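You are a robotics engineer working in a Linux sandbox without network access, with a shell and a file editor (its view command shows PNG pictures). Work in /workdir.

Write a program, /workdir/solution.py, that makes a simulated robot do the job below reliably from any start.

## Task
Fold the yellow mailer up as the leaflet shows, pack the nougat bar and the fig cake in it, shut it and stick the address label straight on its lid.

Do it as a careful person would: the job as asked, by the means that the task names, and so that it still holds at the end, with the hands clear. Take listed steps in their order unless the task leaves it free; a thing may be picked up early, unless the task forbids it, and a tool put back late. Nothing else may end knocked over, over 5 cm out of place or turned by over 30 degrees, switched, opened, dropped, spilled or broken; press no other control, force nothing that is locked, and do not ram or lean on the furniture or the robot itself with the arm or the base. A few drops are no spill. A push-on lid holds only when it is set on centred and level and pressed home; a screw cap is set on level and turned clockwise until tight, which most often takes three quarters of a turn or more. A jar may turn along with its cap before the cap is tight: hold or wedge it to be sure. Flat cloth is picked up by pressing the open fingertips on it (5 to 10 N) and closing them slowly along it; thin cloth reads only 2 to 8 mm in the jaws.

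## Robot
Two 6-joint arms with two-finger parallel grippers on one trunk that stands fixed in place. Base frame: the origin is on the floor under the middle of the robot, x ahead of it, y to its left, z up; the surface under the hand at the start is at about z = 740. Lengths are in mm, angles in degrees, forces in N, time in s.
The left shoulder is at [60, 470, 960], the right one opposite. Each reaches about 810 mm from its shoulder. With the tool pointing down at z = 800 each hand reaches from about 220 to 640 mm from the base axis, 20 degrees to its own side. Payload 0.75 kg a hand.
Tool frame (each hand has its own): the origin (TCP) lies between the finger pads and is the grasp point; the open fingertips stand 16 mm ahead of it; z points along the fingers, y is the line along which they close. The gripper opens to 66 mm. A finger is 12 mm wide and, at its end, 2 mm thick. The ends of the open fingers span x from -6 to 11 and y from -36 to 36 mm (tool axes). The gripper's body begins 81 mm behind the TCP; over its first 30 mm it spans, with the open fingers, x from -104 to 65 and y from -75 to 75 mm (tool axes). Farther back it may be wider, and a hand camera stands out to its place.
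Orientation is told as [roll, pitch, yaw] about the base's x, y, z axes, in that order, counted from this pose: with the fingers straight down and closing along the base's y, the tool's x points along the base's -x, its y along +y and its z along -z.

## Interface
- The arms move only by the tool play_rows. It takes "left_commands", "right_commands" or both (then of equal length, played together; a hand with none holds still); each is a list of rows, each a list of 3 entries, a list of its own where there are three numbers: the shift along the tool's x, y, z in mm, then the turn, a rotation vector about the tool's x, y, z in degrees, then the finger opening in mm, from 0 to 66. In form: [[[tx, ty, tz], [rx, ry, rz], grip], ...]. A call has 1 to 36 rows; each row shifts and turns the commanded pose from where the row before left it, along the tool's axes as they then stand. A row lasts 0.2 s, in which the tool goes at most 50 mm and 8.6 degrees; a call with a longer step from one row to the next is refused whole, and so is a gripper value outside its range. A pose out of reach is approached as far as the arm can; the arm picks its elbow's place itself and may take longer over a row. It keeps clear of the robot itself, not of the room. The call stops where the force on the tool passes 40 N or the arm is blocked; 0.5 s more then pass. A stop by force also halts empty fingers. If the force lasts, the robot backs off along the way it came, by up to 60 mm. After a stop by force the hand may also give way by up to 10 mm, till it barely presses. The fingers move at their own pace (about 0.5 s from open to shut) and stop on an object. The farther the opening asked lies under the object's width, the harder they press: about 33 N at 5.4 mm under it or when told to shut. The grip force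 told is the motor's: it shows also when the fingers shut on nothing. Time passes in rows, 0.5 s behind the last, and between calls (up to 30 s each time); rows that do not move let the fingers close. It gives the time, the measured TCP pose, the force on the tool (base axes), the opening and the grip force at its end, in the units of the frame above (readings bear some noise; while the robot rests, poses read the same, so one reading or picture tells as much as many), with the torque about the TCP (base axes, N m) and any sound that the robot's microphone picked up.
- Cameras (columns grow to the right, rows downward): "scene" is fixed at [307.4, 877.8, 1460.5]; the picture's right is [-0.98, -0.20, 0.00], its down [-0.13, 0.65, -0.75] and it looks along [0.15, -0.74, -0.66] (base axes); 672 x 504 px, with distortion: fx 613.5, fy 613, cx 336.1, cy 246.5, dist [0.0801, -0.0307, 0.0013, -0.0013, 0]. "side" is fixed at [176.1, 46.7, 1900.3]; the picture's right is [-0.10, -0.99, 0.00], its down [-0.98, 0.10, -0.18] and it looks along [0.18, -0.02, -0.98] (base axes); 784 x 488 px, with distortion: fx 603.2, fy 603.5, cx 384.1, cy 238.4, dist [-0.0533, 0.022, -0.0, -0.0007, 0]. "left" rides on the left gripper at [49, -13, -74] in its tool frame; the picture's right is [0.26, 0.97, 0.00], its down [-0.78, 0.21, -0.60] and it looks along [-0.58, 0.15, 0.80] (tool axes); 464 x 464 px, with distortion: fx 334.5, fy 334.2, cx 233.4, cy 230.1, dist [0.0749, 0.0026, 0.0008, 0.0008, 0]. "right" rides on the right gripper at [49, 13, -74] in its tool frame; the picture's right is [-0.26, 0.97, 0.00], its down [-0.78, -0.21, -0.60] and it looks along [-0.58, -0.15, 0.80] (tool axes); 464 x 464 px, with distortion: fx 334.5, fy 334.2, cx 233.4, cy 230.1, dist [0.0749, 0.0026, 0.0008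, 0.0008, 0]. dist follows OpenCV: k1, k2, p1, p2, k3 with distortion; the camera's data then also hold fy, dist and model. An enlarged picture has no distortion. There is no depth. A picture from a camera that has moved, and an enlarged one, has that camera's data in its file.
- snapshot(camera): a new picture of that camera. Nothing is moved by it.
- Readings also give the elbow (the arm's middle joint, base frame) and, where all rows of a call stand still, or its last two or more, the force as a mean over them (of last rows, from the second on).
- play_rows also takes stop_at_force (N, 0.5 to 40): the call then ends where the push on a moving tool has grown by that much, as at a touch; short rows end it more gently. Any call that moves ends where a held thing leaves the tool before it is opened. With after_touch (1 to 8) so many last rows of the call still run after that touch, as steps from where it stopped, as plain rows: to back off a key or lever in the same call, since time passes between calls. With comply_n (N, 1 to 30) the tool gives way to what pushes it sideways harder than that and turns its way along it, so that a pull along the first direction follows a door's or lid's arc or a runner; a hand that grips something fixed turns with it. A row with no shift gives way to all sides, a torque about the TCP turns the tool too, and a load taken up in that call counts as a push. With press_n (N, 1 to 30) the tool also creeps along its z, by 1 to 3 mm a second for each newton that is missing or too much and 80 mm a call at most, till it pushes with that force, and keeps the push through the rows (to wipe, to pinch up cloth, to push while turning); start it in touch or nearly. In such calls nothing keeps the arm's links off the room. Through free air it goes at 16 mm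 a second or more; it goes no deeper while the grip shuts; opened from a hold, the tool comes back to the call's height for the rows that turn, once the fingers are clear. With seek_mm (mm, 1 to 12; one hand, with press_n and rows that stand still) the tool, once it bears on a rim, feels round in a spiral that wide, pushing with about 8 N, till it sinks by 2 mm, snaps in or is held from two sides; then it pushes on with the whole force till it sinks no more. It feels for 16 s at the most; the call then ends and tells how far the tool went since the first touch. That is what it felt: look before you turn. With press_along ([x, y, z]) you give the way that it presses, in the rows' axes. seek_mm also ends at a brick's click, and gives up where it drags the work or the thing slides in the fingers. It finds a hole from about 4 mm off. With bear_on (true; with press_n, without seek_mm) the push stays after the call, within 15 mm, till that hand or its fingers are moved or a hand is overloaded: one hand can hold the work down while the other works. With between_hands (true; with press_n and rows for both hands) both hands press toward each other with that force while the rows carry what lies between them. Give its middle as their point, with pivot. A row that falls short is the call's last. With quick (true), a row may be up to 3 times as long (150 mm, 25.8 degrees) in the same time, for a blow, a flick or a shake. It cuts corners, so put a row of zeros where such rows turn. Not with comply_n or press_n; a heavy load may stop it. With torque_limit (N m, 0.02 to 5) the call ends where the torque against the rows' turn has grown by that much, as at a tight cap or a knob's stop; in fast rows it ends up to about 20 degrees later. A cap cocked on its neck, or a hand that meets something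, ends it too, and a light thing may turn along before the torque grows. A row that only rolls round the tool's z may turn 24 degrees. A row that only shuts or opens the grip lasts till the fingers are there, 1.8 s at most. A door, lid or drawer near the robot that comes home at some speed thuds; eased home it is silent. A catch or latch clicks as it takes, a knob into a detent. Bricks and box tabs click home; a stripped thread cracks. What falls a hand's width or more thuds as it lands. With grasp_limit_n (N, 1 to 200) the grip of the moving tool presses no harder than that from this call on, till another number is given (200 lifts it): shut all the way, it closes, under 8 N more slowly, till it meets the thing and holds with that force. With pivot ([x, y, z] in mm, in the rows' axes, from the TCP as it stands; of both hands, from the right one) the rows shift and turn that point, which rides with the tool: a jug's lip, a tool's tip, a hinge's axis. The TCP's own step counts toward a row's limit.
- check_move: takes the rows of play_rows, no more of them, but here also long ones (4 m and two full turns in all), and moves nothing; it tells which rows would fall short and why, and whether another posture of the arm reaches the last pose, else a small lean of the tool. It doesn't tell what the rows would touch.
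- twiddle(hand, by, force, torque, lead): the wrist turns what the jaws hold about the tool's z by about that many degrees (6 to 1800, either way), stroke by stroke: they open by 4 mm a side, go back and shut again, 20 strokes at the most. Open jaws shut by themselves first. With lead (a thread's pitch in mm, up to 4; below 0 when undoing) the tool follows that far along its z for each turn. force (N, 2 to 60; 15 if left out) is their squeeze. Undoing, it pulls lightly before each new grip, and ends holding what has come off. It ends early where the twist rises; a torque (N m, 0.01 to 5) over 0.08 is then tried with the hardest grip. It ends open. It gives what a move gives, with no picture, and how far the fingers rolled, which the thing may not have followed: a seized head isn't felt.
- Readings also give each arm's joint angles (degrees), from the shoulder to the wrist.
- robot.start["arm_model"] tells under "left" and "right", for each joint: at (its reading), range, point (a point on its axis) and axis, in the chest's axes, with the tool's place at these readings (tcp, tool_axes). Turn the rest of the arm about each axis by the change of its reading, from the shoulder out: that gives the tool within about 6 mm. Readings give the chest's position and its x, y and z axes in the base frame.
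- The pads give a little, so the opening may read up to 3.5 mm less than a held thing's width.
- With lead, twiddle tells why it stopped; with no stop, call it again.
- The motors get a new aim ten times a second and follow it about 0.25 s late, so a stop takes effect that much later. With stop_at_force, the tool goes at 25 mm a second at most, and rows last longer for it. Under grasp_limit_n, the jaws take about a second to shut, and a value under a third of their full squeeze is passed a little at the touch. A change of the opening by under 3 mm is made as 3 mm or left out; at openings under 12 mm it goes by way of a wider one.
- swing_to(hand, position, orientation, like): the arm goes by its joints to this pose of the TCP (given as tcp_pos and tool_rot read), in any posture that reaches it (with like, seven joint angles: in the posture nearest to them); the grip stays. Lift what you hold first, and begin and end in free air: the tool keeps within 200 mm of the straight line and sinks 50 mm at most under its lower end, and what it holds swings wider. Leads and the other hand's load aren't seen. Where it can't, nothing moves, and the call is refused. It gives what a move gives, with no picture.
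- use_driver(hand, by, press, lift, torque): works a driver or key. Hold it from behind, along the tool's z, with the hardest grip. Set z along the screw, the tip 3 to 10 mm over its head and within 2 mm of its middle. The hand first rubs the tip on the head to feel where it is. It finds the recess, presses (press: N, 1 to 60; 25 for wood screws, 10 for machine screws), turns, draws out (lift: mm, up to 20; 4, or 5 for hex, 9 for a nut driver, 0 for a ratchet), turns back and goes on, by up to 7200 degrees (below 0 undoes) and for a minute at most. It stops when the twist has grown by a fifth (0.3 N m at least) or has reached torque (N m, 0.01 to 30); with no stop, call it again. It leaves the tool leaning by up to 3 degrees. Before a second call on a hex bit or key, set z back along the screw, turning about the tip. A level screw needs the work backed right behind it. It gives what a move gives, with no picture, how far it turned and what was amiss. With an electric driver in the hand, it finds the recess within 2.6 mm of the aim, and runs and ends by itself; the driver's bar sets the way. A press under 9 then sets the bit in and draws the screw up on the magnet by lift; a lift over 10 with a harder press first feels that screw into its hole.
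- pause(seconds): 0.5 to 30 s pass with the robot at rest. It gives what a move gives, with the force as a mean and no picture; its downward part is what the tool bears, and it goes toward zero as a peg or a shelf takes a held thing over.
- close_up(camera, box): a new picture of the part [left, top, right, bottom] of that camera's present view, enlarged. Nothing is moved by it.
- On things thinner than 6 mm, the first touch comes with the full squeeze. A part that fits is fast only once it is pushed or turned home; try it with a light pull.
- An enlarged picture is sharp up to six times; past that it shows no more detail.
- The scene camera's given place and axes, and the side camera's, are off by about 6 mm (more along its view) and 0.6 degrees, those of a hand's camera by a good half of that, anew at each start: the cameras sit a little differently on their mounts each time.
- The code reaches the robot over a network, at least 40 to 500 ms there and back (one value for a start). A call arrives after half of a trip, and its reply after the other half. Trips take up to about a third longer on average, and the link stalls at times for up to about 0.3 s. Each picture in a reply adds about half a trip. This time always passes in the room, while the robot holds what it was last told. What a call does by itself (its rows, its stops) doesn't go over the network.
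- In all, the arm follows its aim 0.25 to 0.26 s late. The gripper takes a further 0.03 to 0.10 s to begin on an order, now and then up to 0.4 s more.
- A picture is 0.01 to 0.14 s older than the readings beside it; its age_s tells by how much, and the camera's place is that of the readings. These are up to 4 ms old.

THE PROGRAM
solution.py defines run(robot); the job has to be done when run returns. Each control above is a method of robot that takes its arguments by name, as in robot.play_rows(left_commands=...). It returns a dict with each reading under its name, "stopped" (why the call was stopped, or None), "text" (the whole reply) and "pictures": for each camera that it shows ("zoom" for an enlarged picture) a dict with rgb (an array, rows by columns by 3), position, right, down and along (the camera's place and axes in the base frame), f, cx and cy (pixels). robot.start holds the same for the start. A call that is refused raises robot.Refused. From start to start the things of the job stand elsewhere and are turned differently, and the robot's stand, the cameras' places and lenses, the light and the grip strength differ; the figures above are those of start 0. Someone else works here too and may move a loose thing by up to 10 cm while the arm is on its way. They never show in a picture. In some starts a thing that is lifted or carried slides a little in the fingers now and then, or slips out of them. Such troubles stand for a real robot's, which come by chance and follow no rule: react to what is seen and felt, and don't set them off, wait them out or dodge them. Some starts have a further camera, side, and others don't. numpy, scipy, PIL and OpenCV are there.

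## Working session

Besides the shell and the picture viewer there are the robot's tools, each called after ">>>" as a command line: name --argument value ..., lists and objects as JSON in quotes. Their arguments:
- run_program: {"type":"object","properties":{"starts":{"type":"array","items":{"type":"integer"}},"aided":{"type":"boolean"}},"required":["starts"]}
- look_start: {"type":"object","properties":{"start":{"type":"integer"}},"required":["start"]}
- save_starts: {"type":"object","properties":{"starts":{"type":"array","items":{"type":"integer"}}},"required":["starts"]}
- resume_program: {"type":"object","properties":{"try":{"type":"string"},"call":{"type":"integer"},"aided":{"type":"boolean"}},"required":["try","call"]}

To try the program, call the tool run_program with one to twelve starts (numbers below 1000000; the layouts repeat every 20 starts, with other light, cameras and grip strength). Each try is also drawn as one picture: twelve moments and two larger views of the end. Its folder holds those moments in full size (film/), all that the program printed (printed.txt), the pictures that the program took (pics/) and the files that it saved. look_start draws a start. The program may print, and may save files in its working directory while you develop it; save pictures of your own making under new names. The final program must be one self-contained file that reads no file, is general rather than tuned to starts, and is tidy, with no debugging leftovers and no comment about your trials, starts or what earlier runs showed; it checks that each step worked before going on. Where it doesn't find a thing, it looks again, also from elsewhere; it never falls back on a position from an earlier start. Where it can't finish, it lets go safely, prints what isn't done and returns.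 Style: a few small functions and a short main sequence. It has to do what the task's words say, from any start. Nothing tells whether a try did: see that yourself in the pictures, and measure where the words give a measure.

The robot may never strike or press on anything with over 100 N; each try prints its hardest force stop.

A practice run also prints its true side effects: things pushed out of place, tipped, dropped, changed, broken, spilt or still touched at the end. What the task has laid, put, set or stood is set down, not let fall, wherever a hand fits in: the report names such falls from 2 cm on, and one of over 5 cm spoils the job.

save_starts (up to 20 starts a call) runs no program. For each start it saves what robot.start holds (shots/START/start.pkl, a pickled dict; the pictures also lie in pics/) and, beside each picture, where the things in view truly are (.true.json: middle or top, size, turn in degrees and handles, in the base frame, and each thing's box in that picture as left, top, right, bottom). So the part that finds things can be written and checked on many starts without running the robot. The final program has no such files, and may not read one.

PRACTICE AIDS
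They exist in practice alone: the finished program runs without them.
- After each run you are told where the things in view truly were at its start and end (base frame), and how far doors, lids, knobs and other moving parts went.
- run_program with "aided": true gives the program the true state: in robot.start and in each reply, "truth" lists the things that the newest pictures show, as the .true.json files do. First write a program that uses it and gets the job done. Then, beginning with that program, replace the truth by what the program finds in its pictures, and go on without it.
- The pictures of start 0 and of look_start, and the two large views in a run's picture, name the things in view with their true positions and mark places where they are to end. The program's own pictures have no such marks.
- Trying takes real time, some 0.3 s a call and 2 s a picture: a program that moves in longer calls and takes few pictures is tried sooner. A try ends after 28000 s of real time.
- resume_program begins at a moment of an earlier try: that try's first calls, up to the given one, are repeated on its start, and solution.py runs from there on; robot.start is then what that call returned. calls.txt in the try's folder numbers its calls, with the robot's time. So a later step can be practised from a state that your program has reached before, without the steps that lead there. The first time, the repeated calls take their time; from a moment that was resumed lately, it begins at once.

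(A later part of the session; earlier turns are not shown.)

```bash
cd /workdir && cat dev/motion.py dev/kin.py dev/model.py
```

```text
import numpy as np, pickle, cv2
from scipy.spatial.transform import Rotation as Rot
R0=np.diag([-1.,1,-1])
HANDS=('left','right')
def rpy2R(r): return Rot.from_euler('xyz',r,degrees=True).as_matrix()@R0
def R2rpy(R): return Rot.from_matrix(R@R0).as_euler('xyz',degrees=True).tolist()
def rv(v): return Rot.from_rotvec(np.array(v,float),degrees=True).as_matrix()
def logR(R): return Rot.from_matrix(R).as_rotvec(degrees=True)
def unit(v): v=np.array(v,float); return v/np.linalg.norm(v)
def T(p,R):
    M=np.eye(4); M[:3,:3]=R; M[:3,3]=p; return M
def frame(z,y=None,x=None):
    z=unit(z)
    if y is not None:
        x=unit(np.cross(y,z)); y=np.cross(z,x)
    else:
        y=unit(np.cross(z,x)); x=np.cross(y,z)
    return np.array([x,y,z]).T
class Bot:
    def __init__(s,robot):
        s.robot=robot; s.r=robot.start; s.log=[]
        s.cmd={h:s.read(h) for h in HANDS}
        s.grip={h:s.r[h+'_width'] for h in HANDS}
    def read(s,h): return T(s.r[h+'_tcp_pos'],rpy2R(s.r[h+'_tool_rot']))
    def swing(s,h,M,**k):
        s.r=s.robot.swing_to(hand=h,position=[float(v) for v in M[:3,3]],orientation=R2rpy(M[:3,:3]),**k); s.cmd[h]=M.copy(); return s.r
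    def play(s,paths,**k):
        """paths: hand -> list of (pose, grip), one per row"""
        n=len(next(iter(paths.values())))
        for i in range(0,n,36):
            a={}
            for h,P in paths.items():
                rows=[]
                for M,g in P[i:i+36]:
                    D=np.linalg.inv(s.cmd[h])@M
                    rows.append([D[:3,3].tolist(),logR(D[:3,:3]).tolist(),float(g)]); s.cmd[h]=M.copy(); s.grip[h]=g
                a[h+'_commands']=rows
            s.r=s.robot.play_rows(**a,**k)
            if s.r['stopped']:
                print('STOPPED',s.r['stopped']); break
        return s.r
    def go(s,step=40,turn=8,wait=0,kw={},**tg):
        """tg: hand -> pose | (pose,grip) | list of these"""
        W={}
        for h,v in tg.items():
            v=v if isinstance(v,list) else [v]; g=s.grip[h]; W[h]=[(s.cmd[h],g)]
            for w in v:
                if isinstance(w,tuple): w,g=w
                W[h].append((w,g))
        n=max(len(w) for w in W.values())
        for w in W.values(): w+= [w[-1]]*(n-len(w))
        P={h:[] for h in W}
        for i in range(1,n):
            k=1
            for w in W.values():
                A,B=w[i-1][0],w[i][0]
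                k=max(k,int(np.ceil(max(np.linalg.norm(B[:3,3]-A[:3,3])/step,np.linalg.norm(logR(A[:3,:3].T@B[:3,:3]))/turn))))
            for h,w in W.items():
                A,B=w[i-1][0],w[i][0]; d=logR(A[:3,:3].T@B[:3,:3])
                for j in range(1,k+1): P[h].append((T(A[:3,3]+(B[:3,3]-A[:3,3])*j/k,A[:3,:3]@rv(d*j/k)),w[i][1]))
        for h in P: P[h]+=[P[h][-1]]*wait
        return s.play(P,**kw)
    def show(s,h,tag=''):
        M=s.read(h); C=s.cmd[h]
        print(tag,h[0],'t',s.r['time'],'cmd',C[:3,3].round(1),'err',(M[:3,3]-C[:3,3]).round(1),'rot',logR(M[:3,:3]@C[:3,:3].T).round(1),'F',s.r.get(h+'_mean force',s.r[h+'_force']),'w',s.r[h+'_width'])
    def snap(s,cam,tag=''):
        r=s.robot.snapshot(camera=cam); p=r['pictures'][cam]
        s.log.append(dict(tag=tag,cam=cam,pic=p,r={k:v for k,v in s.r.items() if k not in('pictures','text')},truth=r.get('truth'),cmd={h:s.cmd[h].copy() for h in HANDS}))
        return p
    def zoom(s,cam,X,half,tag=''):
        p=s.robot.start['pictures'][cam]; d=np.array(X,float)-p['position']; z=d@p['along']; h=half*p['f']/z
        c=p['cx']+p['f']*(d@p['right'])/z,p['cy']+p['f']*(d@p['down'])/z
        H,W=p['rgb'].shape[:2]
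        r=s.robot.close_up(camera=cam,box=[float(max(0,c[0]-h*W/H)),float(max(0,c[1]-h)),float(min(W,c[0]+h*W/H)),float(min(H,c[1]+h))])
        s.log.append(dict(tag=tag,cam=cam+'zoom',pic=r['pictures']['zoom'],r={k:v for k,v in s.r.items() if k not in('pictures','text')},truth=r.get('truth'),cmd={h:s.cmd[h].copy() for h in HANDS}))
        return r
    def save(s): pickle.dump((s.robot.start,s.log),open('log.pkl','wb'))
SIDE={'left':1,'right':-1}
QLO=np.array([-175,-104,2,-175,-105,-175.]); QHI=np.array([175,70,178,175,126,175.])
def Rz(a): c,s=np.cos(np.radians(a)),np.sin(np.radians(a)); return np.array([[c,-s,0],[s,c,0],[0,0,1]])
def Ry(a): c,s=np.cos(np.radians(a)),np.sin(np.radians(a)); return np.array([[c,0,s],[0,1,0],[-s,0,c]])
def Rx(a): c,s=np.cos(np.radians(a)),np.sin(np.radians(a)); return np.array([[1,0,0],[0,c,-s],[0,s,c]])
L1=np.hypot(60,300); OFF=np.degrees(np.arctan2(60,300)); L2=300.; L3=199.7
def chain(h,q):
    sg=SIDE[h]; S=np.array([60,sg*470,960.])
    A=Rz(-sg*q[0]); B=A@Ry(q[1]); E=S+B@[60,0,300]; C=B@Ry(q[2]); W=E+C[:,2]*L2
    D=C@Rz(-sg*q[3]); R=D@Ry(q[4])@Rz(-sg*q[5])
    return T(W+R[:,2]*L3,R),[S,S,E,W,W,W],[-sg*A[:,2],A[:,1],A[:,1],-sg*C[:,2],D[:,1],-sg*R[:,2]]
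def fk(h,q): return chain(h,q)[0]
def jac(h,q):
    M,P,A=chain(h,q)
    return np.array([np.r_[np.cross(a,M[:3,3]-p),a] for p,a in zip(P,A)]).T
def ik(h,M,near=None):
    sg=SIDE[h]; w=M[:3,3]-M[:3,2]*L3-[60,sg*470,960.]
    q1=-sg*np.degrees(np.arctan2(w[1],w[0])); r=np.hypot(w[0],w[1]); d=np.linalg.norm(w)
    c=(d*d-L1*L1-L2*L2)/(2*L1*L2)
    if abs(c)>1: return None
    bend=np.arccos(c); up=np.arctan2(r,w[2])-np.arctan2(L2*np.sin(bend),L1+L2*np.cos(bend))
    q2=np.degrees(up)-OFF; q3=np.degrees(bend)+OFF
    G=(Rz(-sg*q1)@Ry(q2+q3)).T@M[:3,:3]
    a=np.degrees(np.arctan2(G[1,2],G[0,2])); b=np.degrees(np.arccos(np.clip(G[2,2],-1,1))); c=np.degrees(np.arctan2(G[2,1],-G[2,0]))
    q=np.array([q1,q2,q3,-sg*a,b,-sg*c])
    if near is not None:
        o=np.array([q1,q2,q3,-sg*a+180,-b,-sg*c+180])
        for v in (q,o): v[[3,5]]=near[[3,5]]+(v[[3,5]]-near[[3,5]]+180)%360-180
        if np.abs(o-near).sum()<np.abs(q-near).sum(): q=o
    return q
def q6(v): return np.array(v)[[0,1,3,4,5,6]]
TABLE=740.
THICK=2.8
def mirror(P): return [(-x,y) for x,y in P[::-1]]
def both(P): return P+mirror(P)
# name: (parent, hinge point, hinge axis, outline counter-clockwise in the flat blank)
PANELS={'base':(None,None,None,both([(98.2,-59),(98.2,59)])),
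 'front':('base',(0,-59),(-1,0),both([(0,-108.5),(5,-109.8),(8.7,-113.5),(10,-118.5),(95,-118.5),(95,-59)])),
 'back':('base',(0,59),(1,0),both([(95,59),(95,118)])),
 'lid':('back',(0,118),(1,0),both([(87,118),(87,232.5)])),
 'tuck':('lid',(0,232.5),(1,0),both([(82.3,232.5),(82.3,264.5),(80.8,272.2),(76.4,278.6),(70,283),(62.3,284.5)]))}
for _s,_n in ((1,'R'),(-1,'L')):
    _m=(lambda P:P) if _s>0 else mirror
    _ear=[(95,62),(145.7,62),(149.7,66),(149.7,99.5),(124,113.7),(95,115.5)]
    PANELS.update({
     'outer'+_n:('base',(_s*98.2,0),(0,-_s),_m([(98.2,-60.4),(157.2,-60.4),(157.2,60.4),(98.2,60.4)])),
     'top'+_n:('outer'+_n,(_s*157.2,0),(0,-_s),_m([(157.2,-56.2),(164,-56.2),(164,56.2),(157.2,56.2)])),
     'inner'+_n:('top'+_n,(_s*164,0),(0,-_s),_m([(164,-56.2),(220.6,-53),(220.6,53),(164,56.2)])),
     'bear'+_n:('back',(_s*95,0),(0,-_s),_m(_ear)),
     'fear'+_n:('front',(_s*95,0),(0,-_s),_m([(x,-y) for x,y in _ear[::-1]])),
     'wing'+_n:('lid',(_s*87,0),(0,-_s),_m([(87,119.5),(95,121.5),(104,126.5),(113,134.5),(123,147),(136.5,167.5),(136.5,207),(87,225)]))})
def panel_frames(ang):
    F={'base':np.eye(4)}
    for n,(par,pt,ax,_) in PANELS.items():
        if par:
            R=rv(np.array([*ax,0.])*ang.get(n,0)); c=np.array([*pt,THICK/2]); F[n]=F[par]@T(c-R@c,R)
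    return F
def box_pose(x,y,yaw): return T([x,y,TABLE],Rz(yaw))
def xf(M,P): return np.asarray(P,float)@M[:3,:3].T+M[:3,3]
class Cam:
    def __init__(s,p,pose=None):
        s.rgb=p['rgb']; s.h,s.w=s.rgb.shape[:2]
        s.f=np.array([p['f'],p.get('fy',p['f'])]); s.c=np.array([p['cx'],p['cy']]); s.dist=np.array(p.get('dist',np.zeros(5)),float)
        u,_,v=np.linalg.svd(np.array([p['right'],p['down'],p['along']]).T)
        s.told=T(p['position'],u@v); s.pose=s.told if pose is None else pose
    def project(s,P,pose=None):
        M=s.pose if pose is None else pose
        X=(np.asarray(P,float)-M[:3,3])@M[:3,:3]; z=np.maximum(X[...,2],1e-3)
        x,y=np.clip(X[...,0]/z,-2,2),np.clip(X[...,1]/z,-2,2); r=x*x+y*y; k1,k2,p1,p2,k3=s.dist
        m=np.minimum(r,1.3); g=1+k1*m+k2*m*m+k3*m**3
        return np.stack([x*g+2*p1*x*y+p2*(r+2*x*x),y*g+p1*(r+2*y*y)+2*p2*x*y],-1)*s.f+s.c
    def rays(s,uv):
        K=np.array([[s.f[0],0,s.c[0]],[0,s.f[1],s.c[1]],[0,0,1]])
        n=cv2.undistortPoints(np.asarray(uv,float).reshape(-1,1,2),K,s.dist)[:,0]
        return np.c_[n,np.ones(len(n))]@s.pose[:3,:3].T
    def on_plane(s,uv,z):
        d=s.rays(uv); return s.pose[:3,3]+d*((z-s.pose[2,3])/d[:,2])[:,None]
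def sample(im,uv):
    uv=np.asarray(uv,np.float32)
    return cv2.remap(im,uv[...,0],uv[...,1],cv2.INTER_LINEAR,borderMode=cv2.BORDER_REPLICATE)
def yellowness(c):
    c=np.asarray(c,np.float32); return (np.minimum(c[...,0],c[...,1])-c[...,2])/(c.sum(-1)+40)
def edge_points(step=5):
    out=[]
    for n,(_,_,_,P) in PANELS.items():
        P=np.array(P,float)
        for a,b in zip(P,np.roll(P,-1,0)):
            L=np.linalg.norm(b-a)
            if L<4: continue
            t=(b-a)/L; k=max(1,int((L-3)/step))
            for i in range(k): out.append((n,a+(b-a)*(i+.5)/k,t))
    return np.array([o[0] for o in out]),np.array([o[1] for o in out]),np.array([o[2] for o in out])
EN,EP,ET=edge_points()
def _free():
    out=EP+np.c_[ET[:,1],-ET[:,0]]*4
    return np.array([all(cv2.pointPolygonTest(np.array(v[3],np.float32),(float(p[0]),float(p[1])),False)<0 for v in PANELS.values()) for p in out])
FLAT=_free()
def flat_edges(cam,B,pose,reach):
    """matches the flat blank's outline to the picture: points, image normals, found places"""
    n3=np.c_[ET[FLAT,1],-ET[FLAT,0],np.zeros(FLAT.sum())]@B[:3,:3].T
    P=xf(B,np.c_[EP[FLAT],np.zeros(FLAT.sum())])
    facing=((pose[:3,3]-P)*n3).sum(1)>0
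    P[:,2]+=np.where(facing,0,THICK)
    uv=cam.project(P,pose); t=cam.project(P+np.cross([0,0,1],n3),pose)-uv
    n=np.c_[t[:,1],-t[:,0]]; n/=np.linalg.norm(n,axis=1)[:,None]+1e-9
    n*=np.sign(((cam.project(P+n3,pose)-uv)*n).sum(1))[:,None]
    s=np.arange(-reach-4,reach+4.1,.5)
    C=sample(cam.rgb.astype(np.float32),uv[:,None]+n[:,None]*s[None,:,None])
    Y=C[...,0]-C[...,2]*.7-C[...,1]*.3
    k=6; g=Y[:,:-4]-Y[:,4:]; g=g[:,k-2:-(k-2)]
    ins=C[:,:-2*k]; outs=C[:,2*k:]
    ok=(yellowness(ins)>.2)&(outs[...,1]>outs[...,0]*1.1)&(outs[...,1]>22)
    g0=np.where(ok,g,0); i=(g0/(1+(s[k:-k]/(reach*1.5))**2)).argmax(1); r=np.arange(len(i))
    w=np.clip(g[r[:,None],np.clip(i[:,None]+np.arange(-3,4),0,g.shape[1]-1)],0,None)**2
    d=s[k:-k][i]+(w*np.arange(-3,4)*.5).sum(1)/(w.sum(1)+1e-6)
    q=uv+n*d[:,None]
    good=(g0[r,i]>10)&(q>4).all(1)&(q[:,0]<cam.w-5)&(q[:,1]<cam.h-5)&(((P-pose[:3,3])@pose[:3,2])>30)
    return P[good],n[good],q[good],good
def nudge(M,x,c=None):
    c=M[:3,3] if c is None else c; R=rv(x[3:6]); return T(c-R@c+x[:3],R)@M
def fit_camera(cam,B,pose,reaches=(30,20,10,5,3),sig=(15,4),pivot=None):
    from scipy.optimize import least_squares
    x=np.zeros(6); W=np.repeat(1/np.array(sig,float),3)
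    for reach in reaches:
        P,n,q,good=flat_edges(cam,B,nudge(pose,x,pivot),reach)
        sc=max(.4,reach/6)
        f=lambda x:np.r_[((cam.project(P,nudge(pose,x,pivot))-q)*n).sum(1)/sc,x*W]
        s=least_squares(f,x,loss='cauchy',max_nfev=20); x=s.x
    e=s.fun[:-6]*sc
    cov=np.linalg.inv(s.jac.T@s.jac+1e-9*np.eye(6))
    return nudge(pose,x,pivot),dict(n=int((abs(e)<1).sum()),all=len(e),rms=float(np.median(abs(e))) if len(e) else 9,sd=np.sqrt(np.diag(cov)),e=e,good=good,x=x,cov=cov)
def draw(cam,B,ang={},pose=None,im=None,s=1):
    im=cv2.resize(cam.rgb[...,::-1],None,fx=s,fy=s) if im is None else im
    F=panel_frames(ang)
    for n,v in PANELS.items():
        P=np.array(v[3]+v[3][:1],float); P=np.concatenate([np.linspace(a,b,8) for a,b in zip(P,P[1:])])
        uv=(cam.project(xf(B@F[n],np.c_[P,np.full(len(P),THICK)]),pose)+.5)*s-.5
        cv2.polylines(im,[np.round(uv*16).astype(np.int32)],False,(255,0,255),1,cv2.LINE_AA,4)
    return im
```

```bash
cd /workdir && cat dev/bot.py dev/harness.py
```

```text
def blend(A,B,t): return T(A[:3,3]+(B[:3,3]-A[:3,3])*t,A[:3,:3]@rv(logR(A[:3,:3].T@B[:3,:3])*t))
def gap(A,B): return np.linalg.norm(A[:3,3]-B[:3,3]),np.linalg.norm(logR(A[:3,:3].T@B[:3,:3]))
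KP=np.array([2.8,3.6,6.5,1.,2.2,.25])
class Fail(Exception): pass
class Arms:
    def __init__(s,robot,rig):
        s.robot=robot; s.rig=rig; s.r=robot.start; s.log=[]; s.calls=0; s.strict=False; s.dry=False; s.moved=[]
        s.q={h:s.read(h) for h in HANDS}      # where the joints are meant to be
        s.sent={h:s.q[h].copy() for h in HANDS}  # what the motors were told
        s.grip={h:s.r[h+'_width'] for h in HANDS}
        s.lag={h:np.array([[.2,.85,.4,.3,.35,.3],[-.2,-1.45,-.55,-.3,-.45,-.3]]) for h in HANDS}
        s.way={h:np.zeros(6) for h in HANDS}; s.load={h:np.zeros(3) for h in HANDS}
    def told(s,h): return T(s.r[h+'_tcp_pos'],rpy2R(s.r[h+'_tool_rot']))
    def read(s,h):
        q=q6(s.r[h+'_joint angles']).astype(float); M=s.told(h); W=np.array([1,1,1,2,2,2.])
        J=jac(h,q); J[:3]*=np.pi/180; e=diff(M,fk(h,q),M[:3,3])
        return q+np.linalg.lstsq(np.r_[J*W[:,None],np.eye(6)*2],np.r_[e*W,np.zeros(6)],rcond=None)[0]
    def at(s,h): return s.rig.tool(h,s.read(h))
    def aim(s,h): return s.rig.tool(h,s.q[h])
    def force(s,h): return np.array(s.r.get(h+'_mean force',s.r[h+'_force']))
    def send(s,Q,**k):
        """Q: hand -> [(motor angles, grip)] one per row"""
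        n=len(next(iter(Q.values()))); i=0
        while i<n:
            rows={h:[] for h in Q}; last={h:s.sent[h] for h in Q}; index=[]
            while i<n:
                A={h:fk(h,last[h]) for h in Q}; B={h:fk(h,Q[h][i][0]) for h in Q}
                m=max(1,*[int(np.ceil(max(np.array(gap(A[h],B[h]))/[49,8.5]))) for h in Q])
                if index and len(index)+m>36: break
                for h in Q:
                    for j in range(m):
                        D=np.linalg.inv(blend(A[h],B[h],j/m))@blend(A[h],B[h],(j+1)/m)
                        rows[h].append([D[:3,3].tolist(),logR(D[:3,:3]).tolist(),float(Q[h][i][1])])
                    last[h]=Q[h][i][0]
                index+=[i]*m; i+=1
            s.r=s.robot.play_rows(**{h+'_commands':v for h,v in rows.items()},**k); s.calls+=1
            for h in Q: s.sent[h]=last[h]; s.grip[h]=Q[h][i-1][1]
            why=s.r['stopped'] or ''
            if why:
                for h in HANDS:
                    Q.setdefault(h,[(s.sent[h],s.grip[h])]*n); s.sent[h]=s.read(h)
            if hasattr(s.robot,'cmd') and not s.robot.live:
                for h in HANDS: s.sent[h]=ik(h,s.robot.cmd[h],s.sent[h])
            if 'left the tool' in why:
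                note('let go',s.calls,why[:32]); i=index[int(why.split('row ')[1].split()[0])-1]
            elif why or 'short' in s.r['text']:
                print('STOP',s.calls,why,[l for l in s.r['text'].split('\n') if 'short' in l])
                for h in Q: s.q[h]=s.read(h); s.sent[h]=s.q[h].copy(); s.load[h]=np.zeros(3)
                if s.strict: raise Fail('stopped')
                return False
        return True
    def run(s,Q,wait=0,**k):
        """Q: hand -> [(joint angles, grip)]; adds the lead that friction needs"""
        out={}; s.moved=list(Q)
        for h,P in Q.items():
            out[h]=[]; prev=s.q[h]
            for q,g,F in P+[P[-1]]*wait:
                if (q<QLO).any() or (q>QHI).any(): raise Fail('joint limit %s %s'%(h,q.round()))
                s.way[h]=np.clip(s.way[h]+(q-prev)/.25,-1,1); prev=q; w=s.way[h]
                out[h].append((q+s.lag[h][0]*(1+w)/2+s.lag[h][1]*(1-w)/2+jac(h,q)[:3].T@F/1000/KP,g)); s.load[h]=F
            s.q[h]=prev
        return s.send(out,**k)
    def plan(s,h,M,near):
        q=s.rig.joints(h,M,near)
        if q is None: raise Fail('out of reach %s %s'%(h,M[:3,3].round()))
        return q
    def go(s,step=25,turn=7,wait=0,kw={},joint=False,**tg):
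        W={}
        for h,v in tg.items():
            g=s.grip[h]; W[h]=[(s.aim(h),g,s.load[h])]
            for w in (v if isinstance(v,list) else [v]):
                F=np.zeros(3)
                if isinstance(w,tuple):
                    if len(w)>2: F=np.array(w[2],float)
                    w,g=w[:2]
                W[h].append((W[h][-1][0] if w is None else w,g,F))
        n=max(len(w) for w in W.values())
        for w in W.values(): w+=[w[-1]]*(n-len(w))
        Q={h:[] for h in W}; q={h:s.q[h] for h in W}; s.rowsof=[]
        for i in range(1,n):
            k=max(1,*[int(np.ceil(max(np.array(gap(w[i-1][0],w[i][0]))/[step,turn])-1e-3)) for w in W.values()],*[int(np.linalg.norm(w[i][2]-w[i-1][2])/6+.99) for w in W.values()])
            if joint:
                end={h:s.plan(h,w[i][0],None) for h,w in W.items()}
                k=max(k,*[int(np.abs(end[h]-q[h]).max()/turn) for h in W])
            s.rowsof+=[i-1]*k
            for h,w in W.items():
                q0=q[h]
                for j in range(1,k+1):
                    q[h]=q0+(end[h]-q0)*j/k if joint else s.plan(h,blend(w[i-1][0],w[i][0],j/k),q[h])
                    Q[h].append((q[h],w[i][1],w[i-1][2]+(w[i][2]-w[i-1][2])*j/k))
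        return s.run(Q,wait,**kw)
    def follow(s,box,fn,values,**k):
        W={}; s.states=[]
        for v in values:
            for h,w in fn(v).items(): W.setdefault(h,[]).append(w)
            s.states.append((box.B.copy(),dict(box.ang)))
        return s.go(**W,**k)
    def settle(s,*hands,tol=1.2,tries=4):
        for _ in range(tries):
            Q={}
            for h in hands:
                e=s.q[h]-s.read(h)
                if np.linalg.norm(s.at(h)[:3,3]-s.aim(h)[:3,3])<tol: continue
                t=s.sent[h]+e
                for j in range(6):
                    if abs(e[j])>.12 and e[j]*s.way[h][j]<=0:
                        s.way[h][j]=np.sign(e[j]); t[j]=s.q[h][j]+s.lag[h][int(e[j]<0),j]*.8
                Q[h]=[(t,s.grip[h])]
            if not Q: break
            s.send(Q)
    def show(s,h,tag=''):
        M=s.at(h); C=s.aim(h)
        note(tag,h[0],'#',s.calls,'aim',C[:3,3].round(1),'err',(M[:3,3]-C[:3,3]).round(1),'rot',logR(M[:3,:3]@C[:3,:3].T).round(1),'F',s.force(h),'w',s.r[h+'_width'],s.r[h+'_gripper_force'])
    def keep(s,cam,r,tag):
        s.calls+=1; p=next(iter(r['pictures'].values()))
        s.log.append(dict(tag=tag,cam=cam,pic=p,r={k:v for k,v in s.r.items() if k not in('pictures','text')},truth=r.get('truth'),q={h:s.read(h) for h in HANDS},call=s.calls))
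        if 'truth' in r: s.r['truth']=r['truth']
        return p
    def snap(s,cam,tag=''): return s.keep(cam,s.robot.snapshot(camera=cam),tag)
    def zoom(s,cam,P,tag='',margin=10):
        c=Cam(s.robot.start['pictures'][cam],s.rig.fixed.get(cam)); uv=c.project(P)
        lo=np.maximum(uv.min(0)-margin,0); hi=np.minimum(uv.max(0)+margin,[c.w,c.h])
        return s.keep(cam,s.robot.close_up(camera=cam,box=[*lo.tolist(),*hi.tolist()]),tag)
NOTES=open('notes.txt','w')
def note(*a): print(*a,file=NOTES,flush=True)
np.set_printoptions(precision=1,suppress=True,linewidth=200)
def tilted(h,tilt,az,roll):
    """tool leaning by tilt toward az (0: away from its shoulder), roll as the last joint's"""
    sg=SIDE[h]; d=Rz(sg*(az-58))@[1.,0,0]; z=np.cos(np.radians(tilt))*np.array([0,0,-1])+np.sin(np.radians(tilt))*d
    return frame(z,x=-d-[0,0,.3])@Rz(-sg*roll)
PARK={h:T([330,SIDE[h]*400,1000],tilted(h,0,0,-60)) for h in HANDS}
def calibrate(robot):
    fixed=[n for n in robot.start['pictures'] if n not in HANDS]
    blank,score=find_blank([Cam(robot.start['pictures'][n]) for n in fixed])
    rig=Rig(robot.start,blank); a=Arms(robot,rig)
    a.go(joint=True,step=40,**PARK)
    B=box_pose(*blank); pts=xf(B,np.c_[EP,0*EP[:,0]])
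    for n in fixed:
        i=rig.add_fixed(n,a.zoom(n,pts)); note(n,i['n'],i['all'],i['rms'],i['x'],i['sd'])
    mid=xf(B,[0,50,0])
    for h in HANDS:
        sg=SIDE[h]
        for k,(tilt,az,roll,dist) in enumerate(VIEWS):
            R=tilted(h,tilt,az,roll); look=R@[-.58,.15*sg,.8]
            p=mid-look*dist-R@[49,-13*sg,-74]; p[0]=np.clip(p[0],280,520); p[2]=max(p[2],830)
            while True:
                q=ik(h,T(p,R))
                if q is not None and q[1]<62 and q[2]>30: break
                p+=unit([60-p[0],sg*470-p[1],0])*10
            a.go(joint=True,step=40,wait=1,**{h:T(p,R)}); a.show(h); 
            i=rig.add_view(h,a.read(h),a.told(h),a.snap(h)); note('  ',a.q[h],i['n'],i['all'],i['x'],i['sd'])
            if k==1: rig.solve()
        a.go(joint=True,step=40,**{h:PARK[h]})
    r=rig.solve(); note('blank',rig.blank,r.cost,rig.arm)
    return rig,a
VIEWS=[(0,0,-30,380),(10,0,-100,340),(35,0,-125,300),(35,-50,-70,300),(-15,0,10,300),(40,55,70,300),(15,0,100,340),(30,0,150,260)]
VERBOSE=True; SEEN={}; MUTE=()
class Tape:
    """development only: records calls, and replays an earlier try's replies up to a call"""
    def __init__(s,robot,resume):
        s.robot=robot; s.Refused=robot.Refused; s.tape=[]; s.old=[]; s.start=robot.start
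        if resume:
            s.start,old=pickle.load(open('/workdir/runs/%s/tape.pkl'%resume[0],'rb')); s.old=old[:resume[1]]
        s.live=False; s.cmd={h:T(s.start[h+'_tcp_pos'],rpy2R(s.start[h+'_tool_rot'])) for h in HANDS}
    def __getattr__(s,name):
        def call(**k):
            i=len(s.tape)
            if i<len(s.old):
                assert s.old[i][0]==name,(i,name,s.old[i][0]); k,r=s.old[i][1:]
                for h in HANDS:
                    for row in k.get(h+'_commands') or []: s.cmd[h]=s.cmd[h]@T(row[0],rv(row[1]))
                    if r.get('stopped'): s.cmd[h]=T(r[h+'_tcp_pos'],rpy2R(r[h+'_tool_rot']))
            else:
                s.live=True
                try: r=getattr(s.robot,name)(**k)
                except s.robot.Refused as e: note('REFUSED',e); raise
            s.tape.append((name,k,r)); return dict(r)
        return call
def run(robot):
    t=Tape(robot,RESUME)
    try: main(t)
    except Fail as e: print('FAIL',e); note('FAIL',e)
    finally: pickle.dump((t.start,t.tape),open('tape.pkl','wb'))
SHORT={'left inner wall':'innerL','right inner wall':'innerR','left wall top':'topL','right wall top':'topR','left outer wall':'outerL','right outer wall':'outerR','left back ear':'bearL','right back ear':'bearR','left front ear':'fearL','right front ear':'fearR','front wall':'front','back wall':'back','lid':'lid','tuck flap':'tuck','left lid wing':'wingL','right lid wing':'wingR'}
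def truth(r):
    t=r.get('truth') or []; ang={SHORT[x['name'][14:]]:x['now'] for x in t if 'now' in x}
    m=[x for x in t if x['name']=='yellow mailer']
    return (m[0]['centre'],m[0]['yaw'],m[0]['tilt']) if m else None,ang
def tr(a,tag=''):
    p,ang=truth(a.r); ang={**SEEN,**ang}; SEEN.clear(); note(tag,'#',a.calls,'t',a.r['time'],p,' '.join('%s=%.0f'%(k,ang[k]) for k in PANELS if k in ang and abs(ang[k])>.6 and not k.startswith(MUTE)),[l for l in a.r['text'].split('\n') if 'sound' in l or 'click' in l] or '')
    if VERBOSE:
        for h in HANDS:
            if h in a.moved: a.show(h,'   ')
def peek(a,B,name,tag='',ang={},cam='side'):
    P=np.array(PANELS[name][3]); a.zoom(cam,xf(B@panel_frames(ang)[name],np.c_[P,0*P[:,0]]),margin=12)
def trueB(a,off=(3.5,-2.3)):
    p,_=truth(a.r); return box_pose(p[0][0]+off[0],p[0][1]+off[1],p[1])
def look(a,box,*names,hung=None,keep=0):
    a.snap('side'); p,ang=truth(a.r)
    for n in names:
        if n not in ang: peek(a,box.B,n,ang=box.ang); ang.update(truth(a.r)[1])
    SEEN.update(ang)
    if keep: return
    if hung:
        box.ang.update(ang); box.B=a.at(hung.v.near)@np.linalg.inv(hung.pose())@box.B; note('hung',box.B[:3,3],p); return
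    if p is None: note('no box'); return
    B=trueB(a); 0 and note('   moved',(np.linalg.inv(box.B)@B)[:3,3],logR(box.B[:3,:3].T@B[:3,:3])); box.B=B; box.ang.update(ang)
```

```bash
cd /workdir && cat dev/task.py
```

```text
TIP=np.array([2.5,0,14.5])
EX,EY,EZ=np.eye(3)
HAND={1:'right',-1:'left'}
def shift(*p): return T(p,np.eye(3))
def tip(p,R,y=0):
    """tool pose with the fingertips' middle, or a point y beside it, at p"""
    return T(np.array(p,float)-R@(TIP+[0,y,0]),R)
def lean(tilt,az,roll=0):
    """fingers point down, leaning by tilt toward azimuth az; roll 0: they close in the leaning plane"""
    return Rz(az)@Ry(-tilt)@frame(-EZ,y=EX)@Rz(roll)
def polar(r,th,off=0): c,s=np.cos(np.radians(th)),np.sin(np.radians(th)); return np.array([r*c+off*s,0,r*s-off*c])
def ramp(tilt,skew=0): return Ry(tilt)@frame(-EZ,y=EX)@Ry(skew)
def pinch(x,y,heading,cam):
    """tool pose that takes the flat blank by its faces at x, y"""
    return tip([x,y,THICK/2],frame(Rz(heading)@EX,x=cam*Rz(heading)@EY))
def span(a,b,step): return np.linspace(a,b,int(abs(b-a)/step+.99)+1)[1:] if a!=b else [b]
class Box:
    def __init__(s,B): s.B=B; s.ang={n:0. for n in PANELS}
    def panel(s,n): return s.B@panel_frames(s.ang)[n]
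class Side:
    """the mailer as one hand sees it: that hand's end is +x, so that one set of moves serves both"""
    def __init__(s,box,sign): s.box=box; s.sign=sign; s.S=np.diag([sign,1,1,1.]); s.near=HAND[sign]; s.far=HAND[-sign]
    def name(s,n): return n if n in PANELS else n+'RL'[s.sign<0]
    def __getitem__(s,n): return s.box.ang[s.name(n)]
    def __setitem__(s,n,v): s.box.ang[s.name(n)]=float(v)
    def panel(s,n): return s.S@panel_frames(s.box.ang)[s.name(n)]@s.S
    def crease(s,n,along=0):
        """frame on a crease: x out along the unfolded panel, z the way it folds"""
        par,pt,ax,_=PANELS[n if n in PANELS else n+'R']; ax=np.array([*ax,0.]); par=par.rstrip('R')
        return s.panel(par)@T(np.array([*pt,THICK/2])+np.abs(ax)*along,np.c_[np.cross(EZ,ax),-ax,EZ])
    def world(s,M): return s.box.B@s.S@M@np.diag([1,s.sign,1,1.])
    def local(s,M): return np.linalg.inv(s.box.B@s.S)@M@np.diag([1,s.sign,1,1.])
    def put(s,M,w,F=(0,0,0)): return s.world(M),w,(s.box.B@s.S)[:3,:3]@F
def clamp(a,h,w=0): a.go(wait=3,**{h:(None,w,a.load[h])})
def back_off(a,h,d,w=None,**k): a.go(**{h:(a.aim(h)@shift(0,0,-d),a.grip[h] if w is None else w)},**k)
def raise_front(a,v):
    box=v.box; L,Hd=v.near,v.far; X=30; W=30
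    H=v.crease('front',X); u=H[:3,0]
    hold=lambda z,F=0*EZ,y=8:v.put(tip([X,y,z],lean(31,0,90)),0,F)
    def corner(p,tilt,skew,yaw,w=W):
        R=Rz(yaw)@ramp(tilt,skew); return H@T(p-R@[-3,w/2,14.5],R)
    stand=lambda r,z,F=0*EZ:v.put(corner(np.array([r,0,z-1.4]),5,2,-8),W,F)
    def arc(k):
        th,r,N,Tn,tilt,skew,yaw,w=k; v['front']=th
        return {L:v.put(corner(polar(r,th,1.4),tilt,skew,yaw,w),w,H[:3,:3]@polar(-N,th,-Tn)),Hd:hold(3,(2+.6*N)*u-20*EZ,2)}
    a.go(joint=True,step=40,**{Hd:hold(35),L:stand(64.5,35)})
    a.go(**{Hd:hold(10),L:stand(64.5,8)}); a.settle(*HANDS,tries=2)
    a.go(step=4,**{Hd:[hold(3),hold(3,-20*EZ)],L:[stand(64.5,0),stand(64.5,0,-8*EZ)]}); tr(a,'down')
    a.go(step=3,**{Hd:[hold(3,6*u-20*EZ),hold(3,6*u-20*EZ,-1.5)]}); tr(a,'drag')
    box.B=box.B@shift(*u*5)
    a.go(**{L:stand(59.5,0,-18*u-2*EZ),Hd:hold(3,13*u-20*EZ,2)}); tr(a,'load')
    a.follow(box,arc,[(3,59.5,18,1,5,2,-8,W),(6,59.5,18,2,5,2,-8,W),(6,59.5,18,1,5,-22,-8,W),(6,59.5,18,1,15,-22,12,W)],step=8,turn=4); tr(a,'rolled')
    a.follow(box,arc,[(15,59.5,12,4,22,-22,12,W),(22,59.5,8,6,22,-22,12,W),(30,59,8,6,22,-22,12,W),(40,58,6,6,22,-22,12,W),(50,56,5,6,22,-22,12,W),(60,52,4,6,22,-15,6,W),(72,45,0,6,18,-10,0,W)],step=8,turn=4); tr(a,'pushed')
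    look(a,box)
    a.follow(box,arc,[(72,r,0,4,18,-10,0,w) for r,w in ((45,20),(34,12),(34,6),(34,2.8))],step=6)
    clamp(a,L); tr(a,'pinched')
    a.go(**{Hd:hold(12)}); back_off(a,Hd,130); a.go(joint=True,step=40,**{Hd:(PARK[Hd],66)})
    look(a,box); return Grip(a,v,'front')
class Grip:
    def __init__(s,a,v,n):
        s.v=v; s.n=n; s.G=np.linalg.inv(v.panel(n))@v.local(a.at(v.near))
    def update(s,a):
        """the mailer, flat on the table, is where this hand has got to"""
        A,M=s.pose(),a.at(s.v.near); B=s.v.box.B; turn=logR(M[:3,:3]@A[:3,:3].T)[2]
        s.v.box.B=shift(*(M-A)[:2,3],0)@about(A[:3,3],Rz(turn))@B
    def renew(s,a): s.G=np.linalg.inv(s.v.panel(s.n))@s.v.local(a.aim(s.v.near))
    def pose(s): return s.v.world(s.v.panel(s.n)@s.G)
def carry(a,box,grips,B=None,press=0,step=12,turn=4,wait=0,**ang):
    """moves the mailer to B and its creases to the given angles; the hands that pinch it go along"""
    B0=box.B; B=B0 if B is None else B; old={n:box.ang[n] for n in ang}
    d,r=gap(B0,B); N=max(1,int(max(d/step,(r+max([0]+[abs(ang[n]-old[n]) for n in ang]))/turn)+.99))
    def at(t):
        box.B=blend(B0,B,t); box.ang.update({n:old[n]+(ang[n]-old[n])*t for n in ang})
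        return {g.v.near:(g.pose(),0,-press*EZ) for g in grips}
    a.follow(box,at,np.arange(1,N+1)/N,step=40,wait=wait)
def tipped(B,deg,lift=0):
    c=np.array([0,-59,0.]); return shift(0,0,lift)@B@T(c-Rx(deg)@c,Rx(deg))
def about(c,R): return T(np.array(c,float)-R@c,R)
def sloped(B,dy,dz,deg,roll=0): return B@about([-62,0,0],Ry(-roll))@shift(0,dy,dz)@about([0,59,0],Rx(-deg))
def crease_front(a,box,g,flat):
    carry(a,box,[g],front=90,press=7); tr(a,90)
    carry(a,box,[g],shift(-45,0,0)@flat,front=100,press=3); tr(a,'moved')
    carry(a,box,[g],front=144,press=8,wait=1); tr(a,'over')
    carry(a,box,[g],front=95,press=3); tr(a,'back')
def raise_back(a,v,gf,flat):
    """v.near takes the back wall while the other hand holds the mailer up by its front wall"""
    box=v.box; h=v.near
    for t in (8,16,25,37): carry(a,box,[gf],sloped(shift(0,-t*1.1,0)@flat,-t*2.3,225.5*np.sin(np.radians(t)),t,t*.4),front=np.interp(t,[0,37],[90,58]),step=20,turn=6)
    tr(a,'tipped'); look(a,box,hung=gf)
    v['back']=15; M=shift(0,0,-6)@v.panel('back')@pinch(80,89,214,1); v['back']=0
    a.go(joint=True,step=40,**{h:v.put(shift(0,0,30)@M@shift(0,0,-80),60)})
    a.go(**{h:[v.put(M@shift(0,0,-70),60),v.put(M,60)]},step=15); a.settle(h); tr(a,'around')
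    v['back']=15; g=Grip(a,v,'back'); g.G=pinch(80,89,214,1); a.go(wait=3,**{h:(g.pose(),0)}); tr(a,'shut')
    carry(a,box,[gf,g],sloped(shift(0,-10,0)@flat,-55,85,15,5),front=75,back=45); tr(a,'half')
    carry(a,box,[gf,g],flat,front=92,back=80,press=3); tr(a,'down')
    clamp(a,v.far,24); back_off(a,v.far,60); a.go(joint=True,step=40,**{v.far:PARK[v.far]}); tr(a,'alone')
    carry(a,box,[g],back=108,press=8,wait=1); tr(a,'over')
    carry(a,box,[g],back=91,press=3); carry(a,box,[g],shift(65,0,0)@flat,press=3); carry(a,box,[g],press=12,wait=1); tr(a,'back'); look(a,box)
    return Grip(a,v,'back')
def finger(p,R,w,way):
    """tool pose with the tip of the finger that lies toward way at p"""
    return tip(p,R,w/2*np.sign(R[:,1]@way))
def press_front(a,v,g):
    h=v.near; g.update(a); H=v.crease('front',25); R=lean(20,90,90)
    def at(th):
        v['front']=th; return {h:v.put(tip(xf(H,polar(46,th,np.interp(th,[70,120,170],[9,6,3]))),R),0)}
    M,w,_=at(55)[h]
    a.go(joint=True,step=40,**{h:(shift(0,0,60)@M,w)}); a.go(step=15,**{h:M}); tr(a,'behind')
    a.follow(v.box,at,span(55,182,8),wait=1); tr(a,'flat')
    a.follow(v.box,at,span(182,70,6)); v['front']=90; a.go(**{h:shift(0,0,60)@a.aim(h)}); tr(a,'front free')
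def fold_ear(a,v,g,n,far=146):
    if g.n=='back' and not NEW: return fold_ear_old(a,v,g,n,far)
    h=v.near; e=1 if n=='bear' else -1; look(a,v.box); g.renew(a); t=np.radians(v['back' if e>0 else 'front']); F=np.diag([1,e,1])
    def at(th):
        v[n]=np.clip(th,0,178); by=lambda *y:np.interp(th,[0,60,90,160],y); z=by(21,22,23,23)
        R=Rz(e*by(5,-2,-6,-18 if e>0 else -9))@Ry(by(52,55,58,62))@frame(-EZ,x=EX)
        p=[95,59-THICK/2+z*np.cos(t),z]+Rz(-th)@[by(42,41,40,37),by(10,5,5,4),0]
        return {h:v.put(tip(F@p,R),0)}
    M,w,_=at(-18)[h]
    a.go(joint=True,step=40,**{h:(shift(0,0,75)@M@shift(0,0,-35),w)}); a.go(step=15,**{h:[shift(0,0,20)@M@shift(0,0,-15),M]}); tr(a,'behind')
    a.follow(v.box,at,span(-18,far,8),wait=1); tr(a,'ear in')
    a.follow(v.box,at,span(far,72,6)); v[n]=80; back_off(a,h,30); a.go(**{h:shift(0,0,60)@a.aim(h)}); tr(a,'ear free')
NEW=False
def fold_ear_old(a,v,g,n,far=146):
    h=v.near; e=1 if n=='bear' else -1; g.update(a) if g.n=='back' else (look(a,v.box),g.renew(a)); t=np.radians(v['back' if e>0 else 'front']); F=np.diag([1,e,1])
    def at(th):
        v[n]=np.clip(th,0,178); wall=np.pi/2+(t-np.pi/2)*np.interp(th,[0,60,120,170],[1,.5,.5,1.3])
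        R=Rz(e*np.interp(th,[0,90,160],[5,-6,-18]))@Ry(60)@frame(-EZ,x=EX); z=np.interp(th,[0,90],[19,23])
        p=[95,59-THICK/2+z*np.cos(wall),z]+Rz(-th)@[np.interp(th,[0,90,160],[42,40,36]),np.interp(th,[0,30,60,90,120,160],[10,6,5,5,5,4]),0]
        return {h:v.put(tip(F@p,R),0)}
    M,w,_=at(-18)[h]
    a.go(joint=True,step=40,**{h:(shift(0,0,50)@M@shift(0,0,-70),w)}); a.go(step=15,**{h:[M@shift(0,0,-40),M]}); tr(a,'behind')
    a.follow(v.box,at,span(-18,far,8),wait=1); tr(a,'ear in')
    a.follow(v.box,at,span(far,66,6)); v[n]=80; back_off(a,h,60); a.go(**{h:shift(0,0,40)@a.aim(h)}); tr(a,'ear free')
def fold_side(a,v,g):
    """g is the other hand's hold on the mailer"""
    box=v.box; look(a,box); g.renew(a); h=v.near; B=box.B; loose=['back'] if g.n=='back' else []
    tool=lambda ts,tf:Ry(ts)@Rx(tf)@frame(-EZ,x=-EY)
    W=lambda M:B@v.S@M@np.diag([1,v.sign,1,1.])
    R=tool(42,0); Y=36
    if loose:
        carry(a,box,[g],tipped(B,20),press=2,wait=1,**{n:76 for n in loose}); tr(a,'tipped')
        a.go(joint=True,step=40,**{h:(W(tip([260,Y,80],R)),0)})
        a.go(step=12,**{h:[W(tip([238,Y,4],R)),W(tip([212,Y,4],R))]}); tr(a,'at edge')
        a.go(step=8,**{h:W(tip([210,Y,32],R))})
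        carry(a,box,[g],B,press=12,**{n:80 for n in loose}); tr(a,'lowered'); look(a,box); g.renew(a)
        k=(14,7,48,Y,42,0,0,0)
    else:
        carry(a,box,[g],shift(0,0,42)@B@about([-v.sign*100,0,0],Ry(-v.sign*12)),press=2,wait=1); tr(a,'tipped'); Y=0
        a.go(joint=True,step=40,**{h:(W(tip([245,Y,140],R)),0)})
        a.go(step=12,**{h:[W(tip([228,Y,72],R)),W(tip([182,Y,72],R))]}); tr(a,'at edge')
        carry(a,box,[g],B,press=12); tr(a,'lowered'); look(a,box); g.renew(a)
        k=(38,12,28,Y,42,0,0,0)
    def at(k):
        th,phi,r,Y,ts,tf,yaw,w=k; v['outer']=th; v['top']=np.interp(phi,[0,28,95,180],[0,14,78,90]); v['inner']=phi-v['top']
        return {h:v.put(tip(xf(v.panel('inner'),[164+r,Y,-1.5]),Ry(ts)@Rx(tf)@Rz(-yaw)@tool(0,0),-w/2),w)}
    def move(tag,*keys):
        a.follow(box,at,between(keys,[5,6,4,6,6,6,7,6]),wait=1); tr(a,tag); a.snap(v.far); return keys[-1]
    k=move('half',k,*[(25,12,40,Y-8,42,0,0,0)]*len(loose),(60,14,17,-6,48,0,0,0)); look(a,box); g.renew(a)
    carry(a,box,[g],press=12,**{n:89 for n in loose}); tr(a,'wall'); look(a,box)
    k=move('up',k,(78,24,19,-34,30,8,-30,0),(90,44,20,-34,6,12,-92,0)); look(a,box)
    k=move('over',k,(90,48,20,-34,4,12,-92,66),(90,52,20,-34,4,36,-92,66)); v['front']=90
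    k=move('upright',k,(90,66,20,-34,4,42,-92,33))
    k=move('flat',k,(90,118,20,-34,4,32,-92,28))
    k=move('locked',k,(90,150,20,-34,0,22,-92,26))
    k=move('swung',k,(90,150,20,-34,0,15,-92,56),(90,150,20,-32,4,12,-140,56),(90,150,20,-30,10,10,-180,45))
    look(a,box,'topL'); g.renew(a)
    k=move('deep',k,(90,138,32,-30,8,8,-180,52),(90,140,45,-30,6,6,-180,52)); look(a,box,'topL')
    k=move('rolled',k,(90,160,46,-28,3,4,-180,27)); look(a,box,'topL')
    k=move('home',k,(90,170,46,-26,0,2,-180,17)); look(a,box,'topL')
    if loose:
        k=move('home',k,(90,180,46,-25,0,2,-180,9)); look(a,box,'topL')
        clamp(a,h); tr(a,'squeezed'); a.snap(v.far)
    else:
        rock=lambda ts,X:v.put(tip([X,-26,17],Ry(ts)@Rx(2)@Rz(180)@tool(0,0)),0)
        for ts,X in ((3,91),(6,92),(9,93),(12,94),(0,95)):
            a.go(turn=2,wait=1,**{h:rock(ts,X)}); look(a,box,'topR'); tr(a,'rock %d'%ts)
    clamp(a,h,30); tr(a,'open'); back_off(a,h,70)
def between(keys,steps):
    keys=np.array(keys,float); out=[]
    for A,B in zip(keys,keys[1:]):
        n=max(1,int(np.max(np.abs(B-A)/steps)+.99)); out+=[A+(B-A)*j/n for j in range(1,n+1)]
    return out
def take_wall(a,v):
    """v.near takes hold of its finished side wall"""
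    h=v.near; R=Rx(6)@frame(-EZ,x=EY); at=lambda z:tip([94.8,-20,z],R)
    a.go(joint=True,step=40,**{h:v.put(at(100),30)}); a.go(step=15,**{h:v.put(at(18),30)}); a.settle(h); clamp(a,h); tr(a,'holds wall')
    return Grip(a,v,'outer')
def let_go(a,h,w,d):
    a.go(**{h:(None,0)}); clamp(a,h,w); back_off(a,h,d); a.go(**{h:shift(0,0,60)@a.aim(h)}); a.go(joint=True,step=40,**{h:(PARK[h],66)})
def press_top(a,v):
    h=v.near; at=lambda z,f=0:v.put(tip([92,-15,z],frame(-EZ,x=EY)),0,-f*EZ)
    a.go(**{h:at(75)}); a.go(**{h:at(68)}); a.settle(h); a.go(step=4,wait=1,**{h:[at(62),at(62,18)]}); tr(a,'pressed'); note(a.r.get('heard')); a.go(**{h:at(100)})
def fold_wing(a,v,g):
    h=v.near; look(a,v.box,'lid'); g.renew(a); R=Ry(68)@frame(-EZ,x=EX); v['lid']=0
    def at(th):
        v['wing']=max(th,0); p=xf(v.panel('lid'),[87,180,THICK/2])+Rz(-th)@[38,np.interp(th,[0,40,90,135],[8,4,3,1.5]),0]
        w=np.clip(v.panel('lid')[1,3]*0+64-p[1],8,66) if th>30 else 20
        return {h:v.put(finger(p,R,w,-EY),w)}
    M,w,_=at(-20)[h]
    a.go(joint=True,step=40,**{h:(shift(0,0,40)@M@shift(0,0,-50),w)}); a.go(step=15,**{h:M}); tr(a,'behind')
    a.follow(v.box,at,span(-20,90,8),wait=1); look(a,v.box,'lid',v.name('wing'),keep=1); tr(a,'wing 90')
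    a.follow(v.box,at,span(90,140,8),wait=1); look(a,v.box,'lid',v.name('wing'),keep=1); tr(a,'wing 140')
    a.follow(v.box,at,span(140,172,8)); clamp(a,h); look(a,v.box,'lid',v.name('wing'),keep=1); tr(a,'wing flat')
    a.follow(v.box,at,span(172,75,8)); v['wing']=90; back_off(a,h,50); look(a,v.box,'lid',v.name('wing')); tr(a,'wing free')
def pin_down(a,v):
    """v.near lets go of its wall and holds the mailer down by the wall's top"""
    h=v.near; at=lambda X,z,f=0:v.put(tip([X,0,z],Ry(45)@frame(-EZ,x=-EY)),0,-f*EZ)
    a.go(**{h:(None,0)}); clamp(a,h,24); back_off(a,h,70); a.go(**{h:v.world(shift(90,-30,30)@v.local(a.aim(h)))}); a.go(joint=True,step=40,**{h:at(170,100)}); look(a,v.box); a.go(**{h:at(100,80)})
    a.go(**{h:at(95,68)}); a.settle(h); a.go(step=4,**{h:[at(95,62),at(95,62,12)]}); tr(a,'pinned')
def shut_lid(a,v,o):
    pin_down(a,o)
    box=v.box; h=v.near; look(a,box,'lid','tuck'); g=Grip(a,v,'tuck'); g.G=pinch(71,255,172,-1); M=g.pose()
    a.go(joint=True,step=40,**{h:(M@shift(0,0,-60),30)}); a.go(step=15,**{h:M}); a.settle(h); clamp(a,h); tr(a,'tuck held')
    carry(a,box,[g],tuck=100,lid=0,turn=6,wait=1); look(a,box,'lid','tuck',keep=1); tr(a,'creased')
    for lid,tuck in ((25,103),(45,106),(58,108),(66,107),(71,104)):
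        carry(a,box,[g],tuck=tuck,lid=lid,turn=5,wait=1); look(a,box,'lid','tuck','wingL','wingR',keep=1); tr(a,'lid %d'%lid)
    a.snap('scene'); clamp(a,h,8); back_off(a,h,40); look(a,box,'lid','tuck'); tr(a,'tuck free'); a.go(**{h:shift(0,0,80)@a.aim(h)})
    def at(th,f=0): v['lid']=th; return {h:v.put(tip(xf(v.panel('lid'),[20,215,-2]),Ry(15)@frame(-EZ,x=EX)),0,-f*EZ)}
    a.go(joint=True,step=40,**at(45)); a.follow(box,at,span(45,90,3)); a.go(wait=1,**at(90,12)); tr(a,'shut')
    a.go(**at(50)); back_off(a,o.near,50); look(a,box,'lid','tuck'); tr(a,'alone')
```

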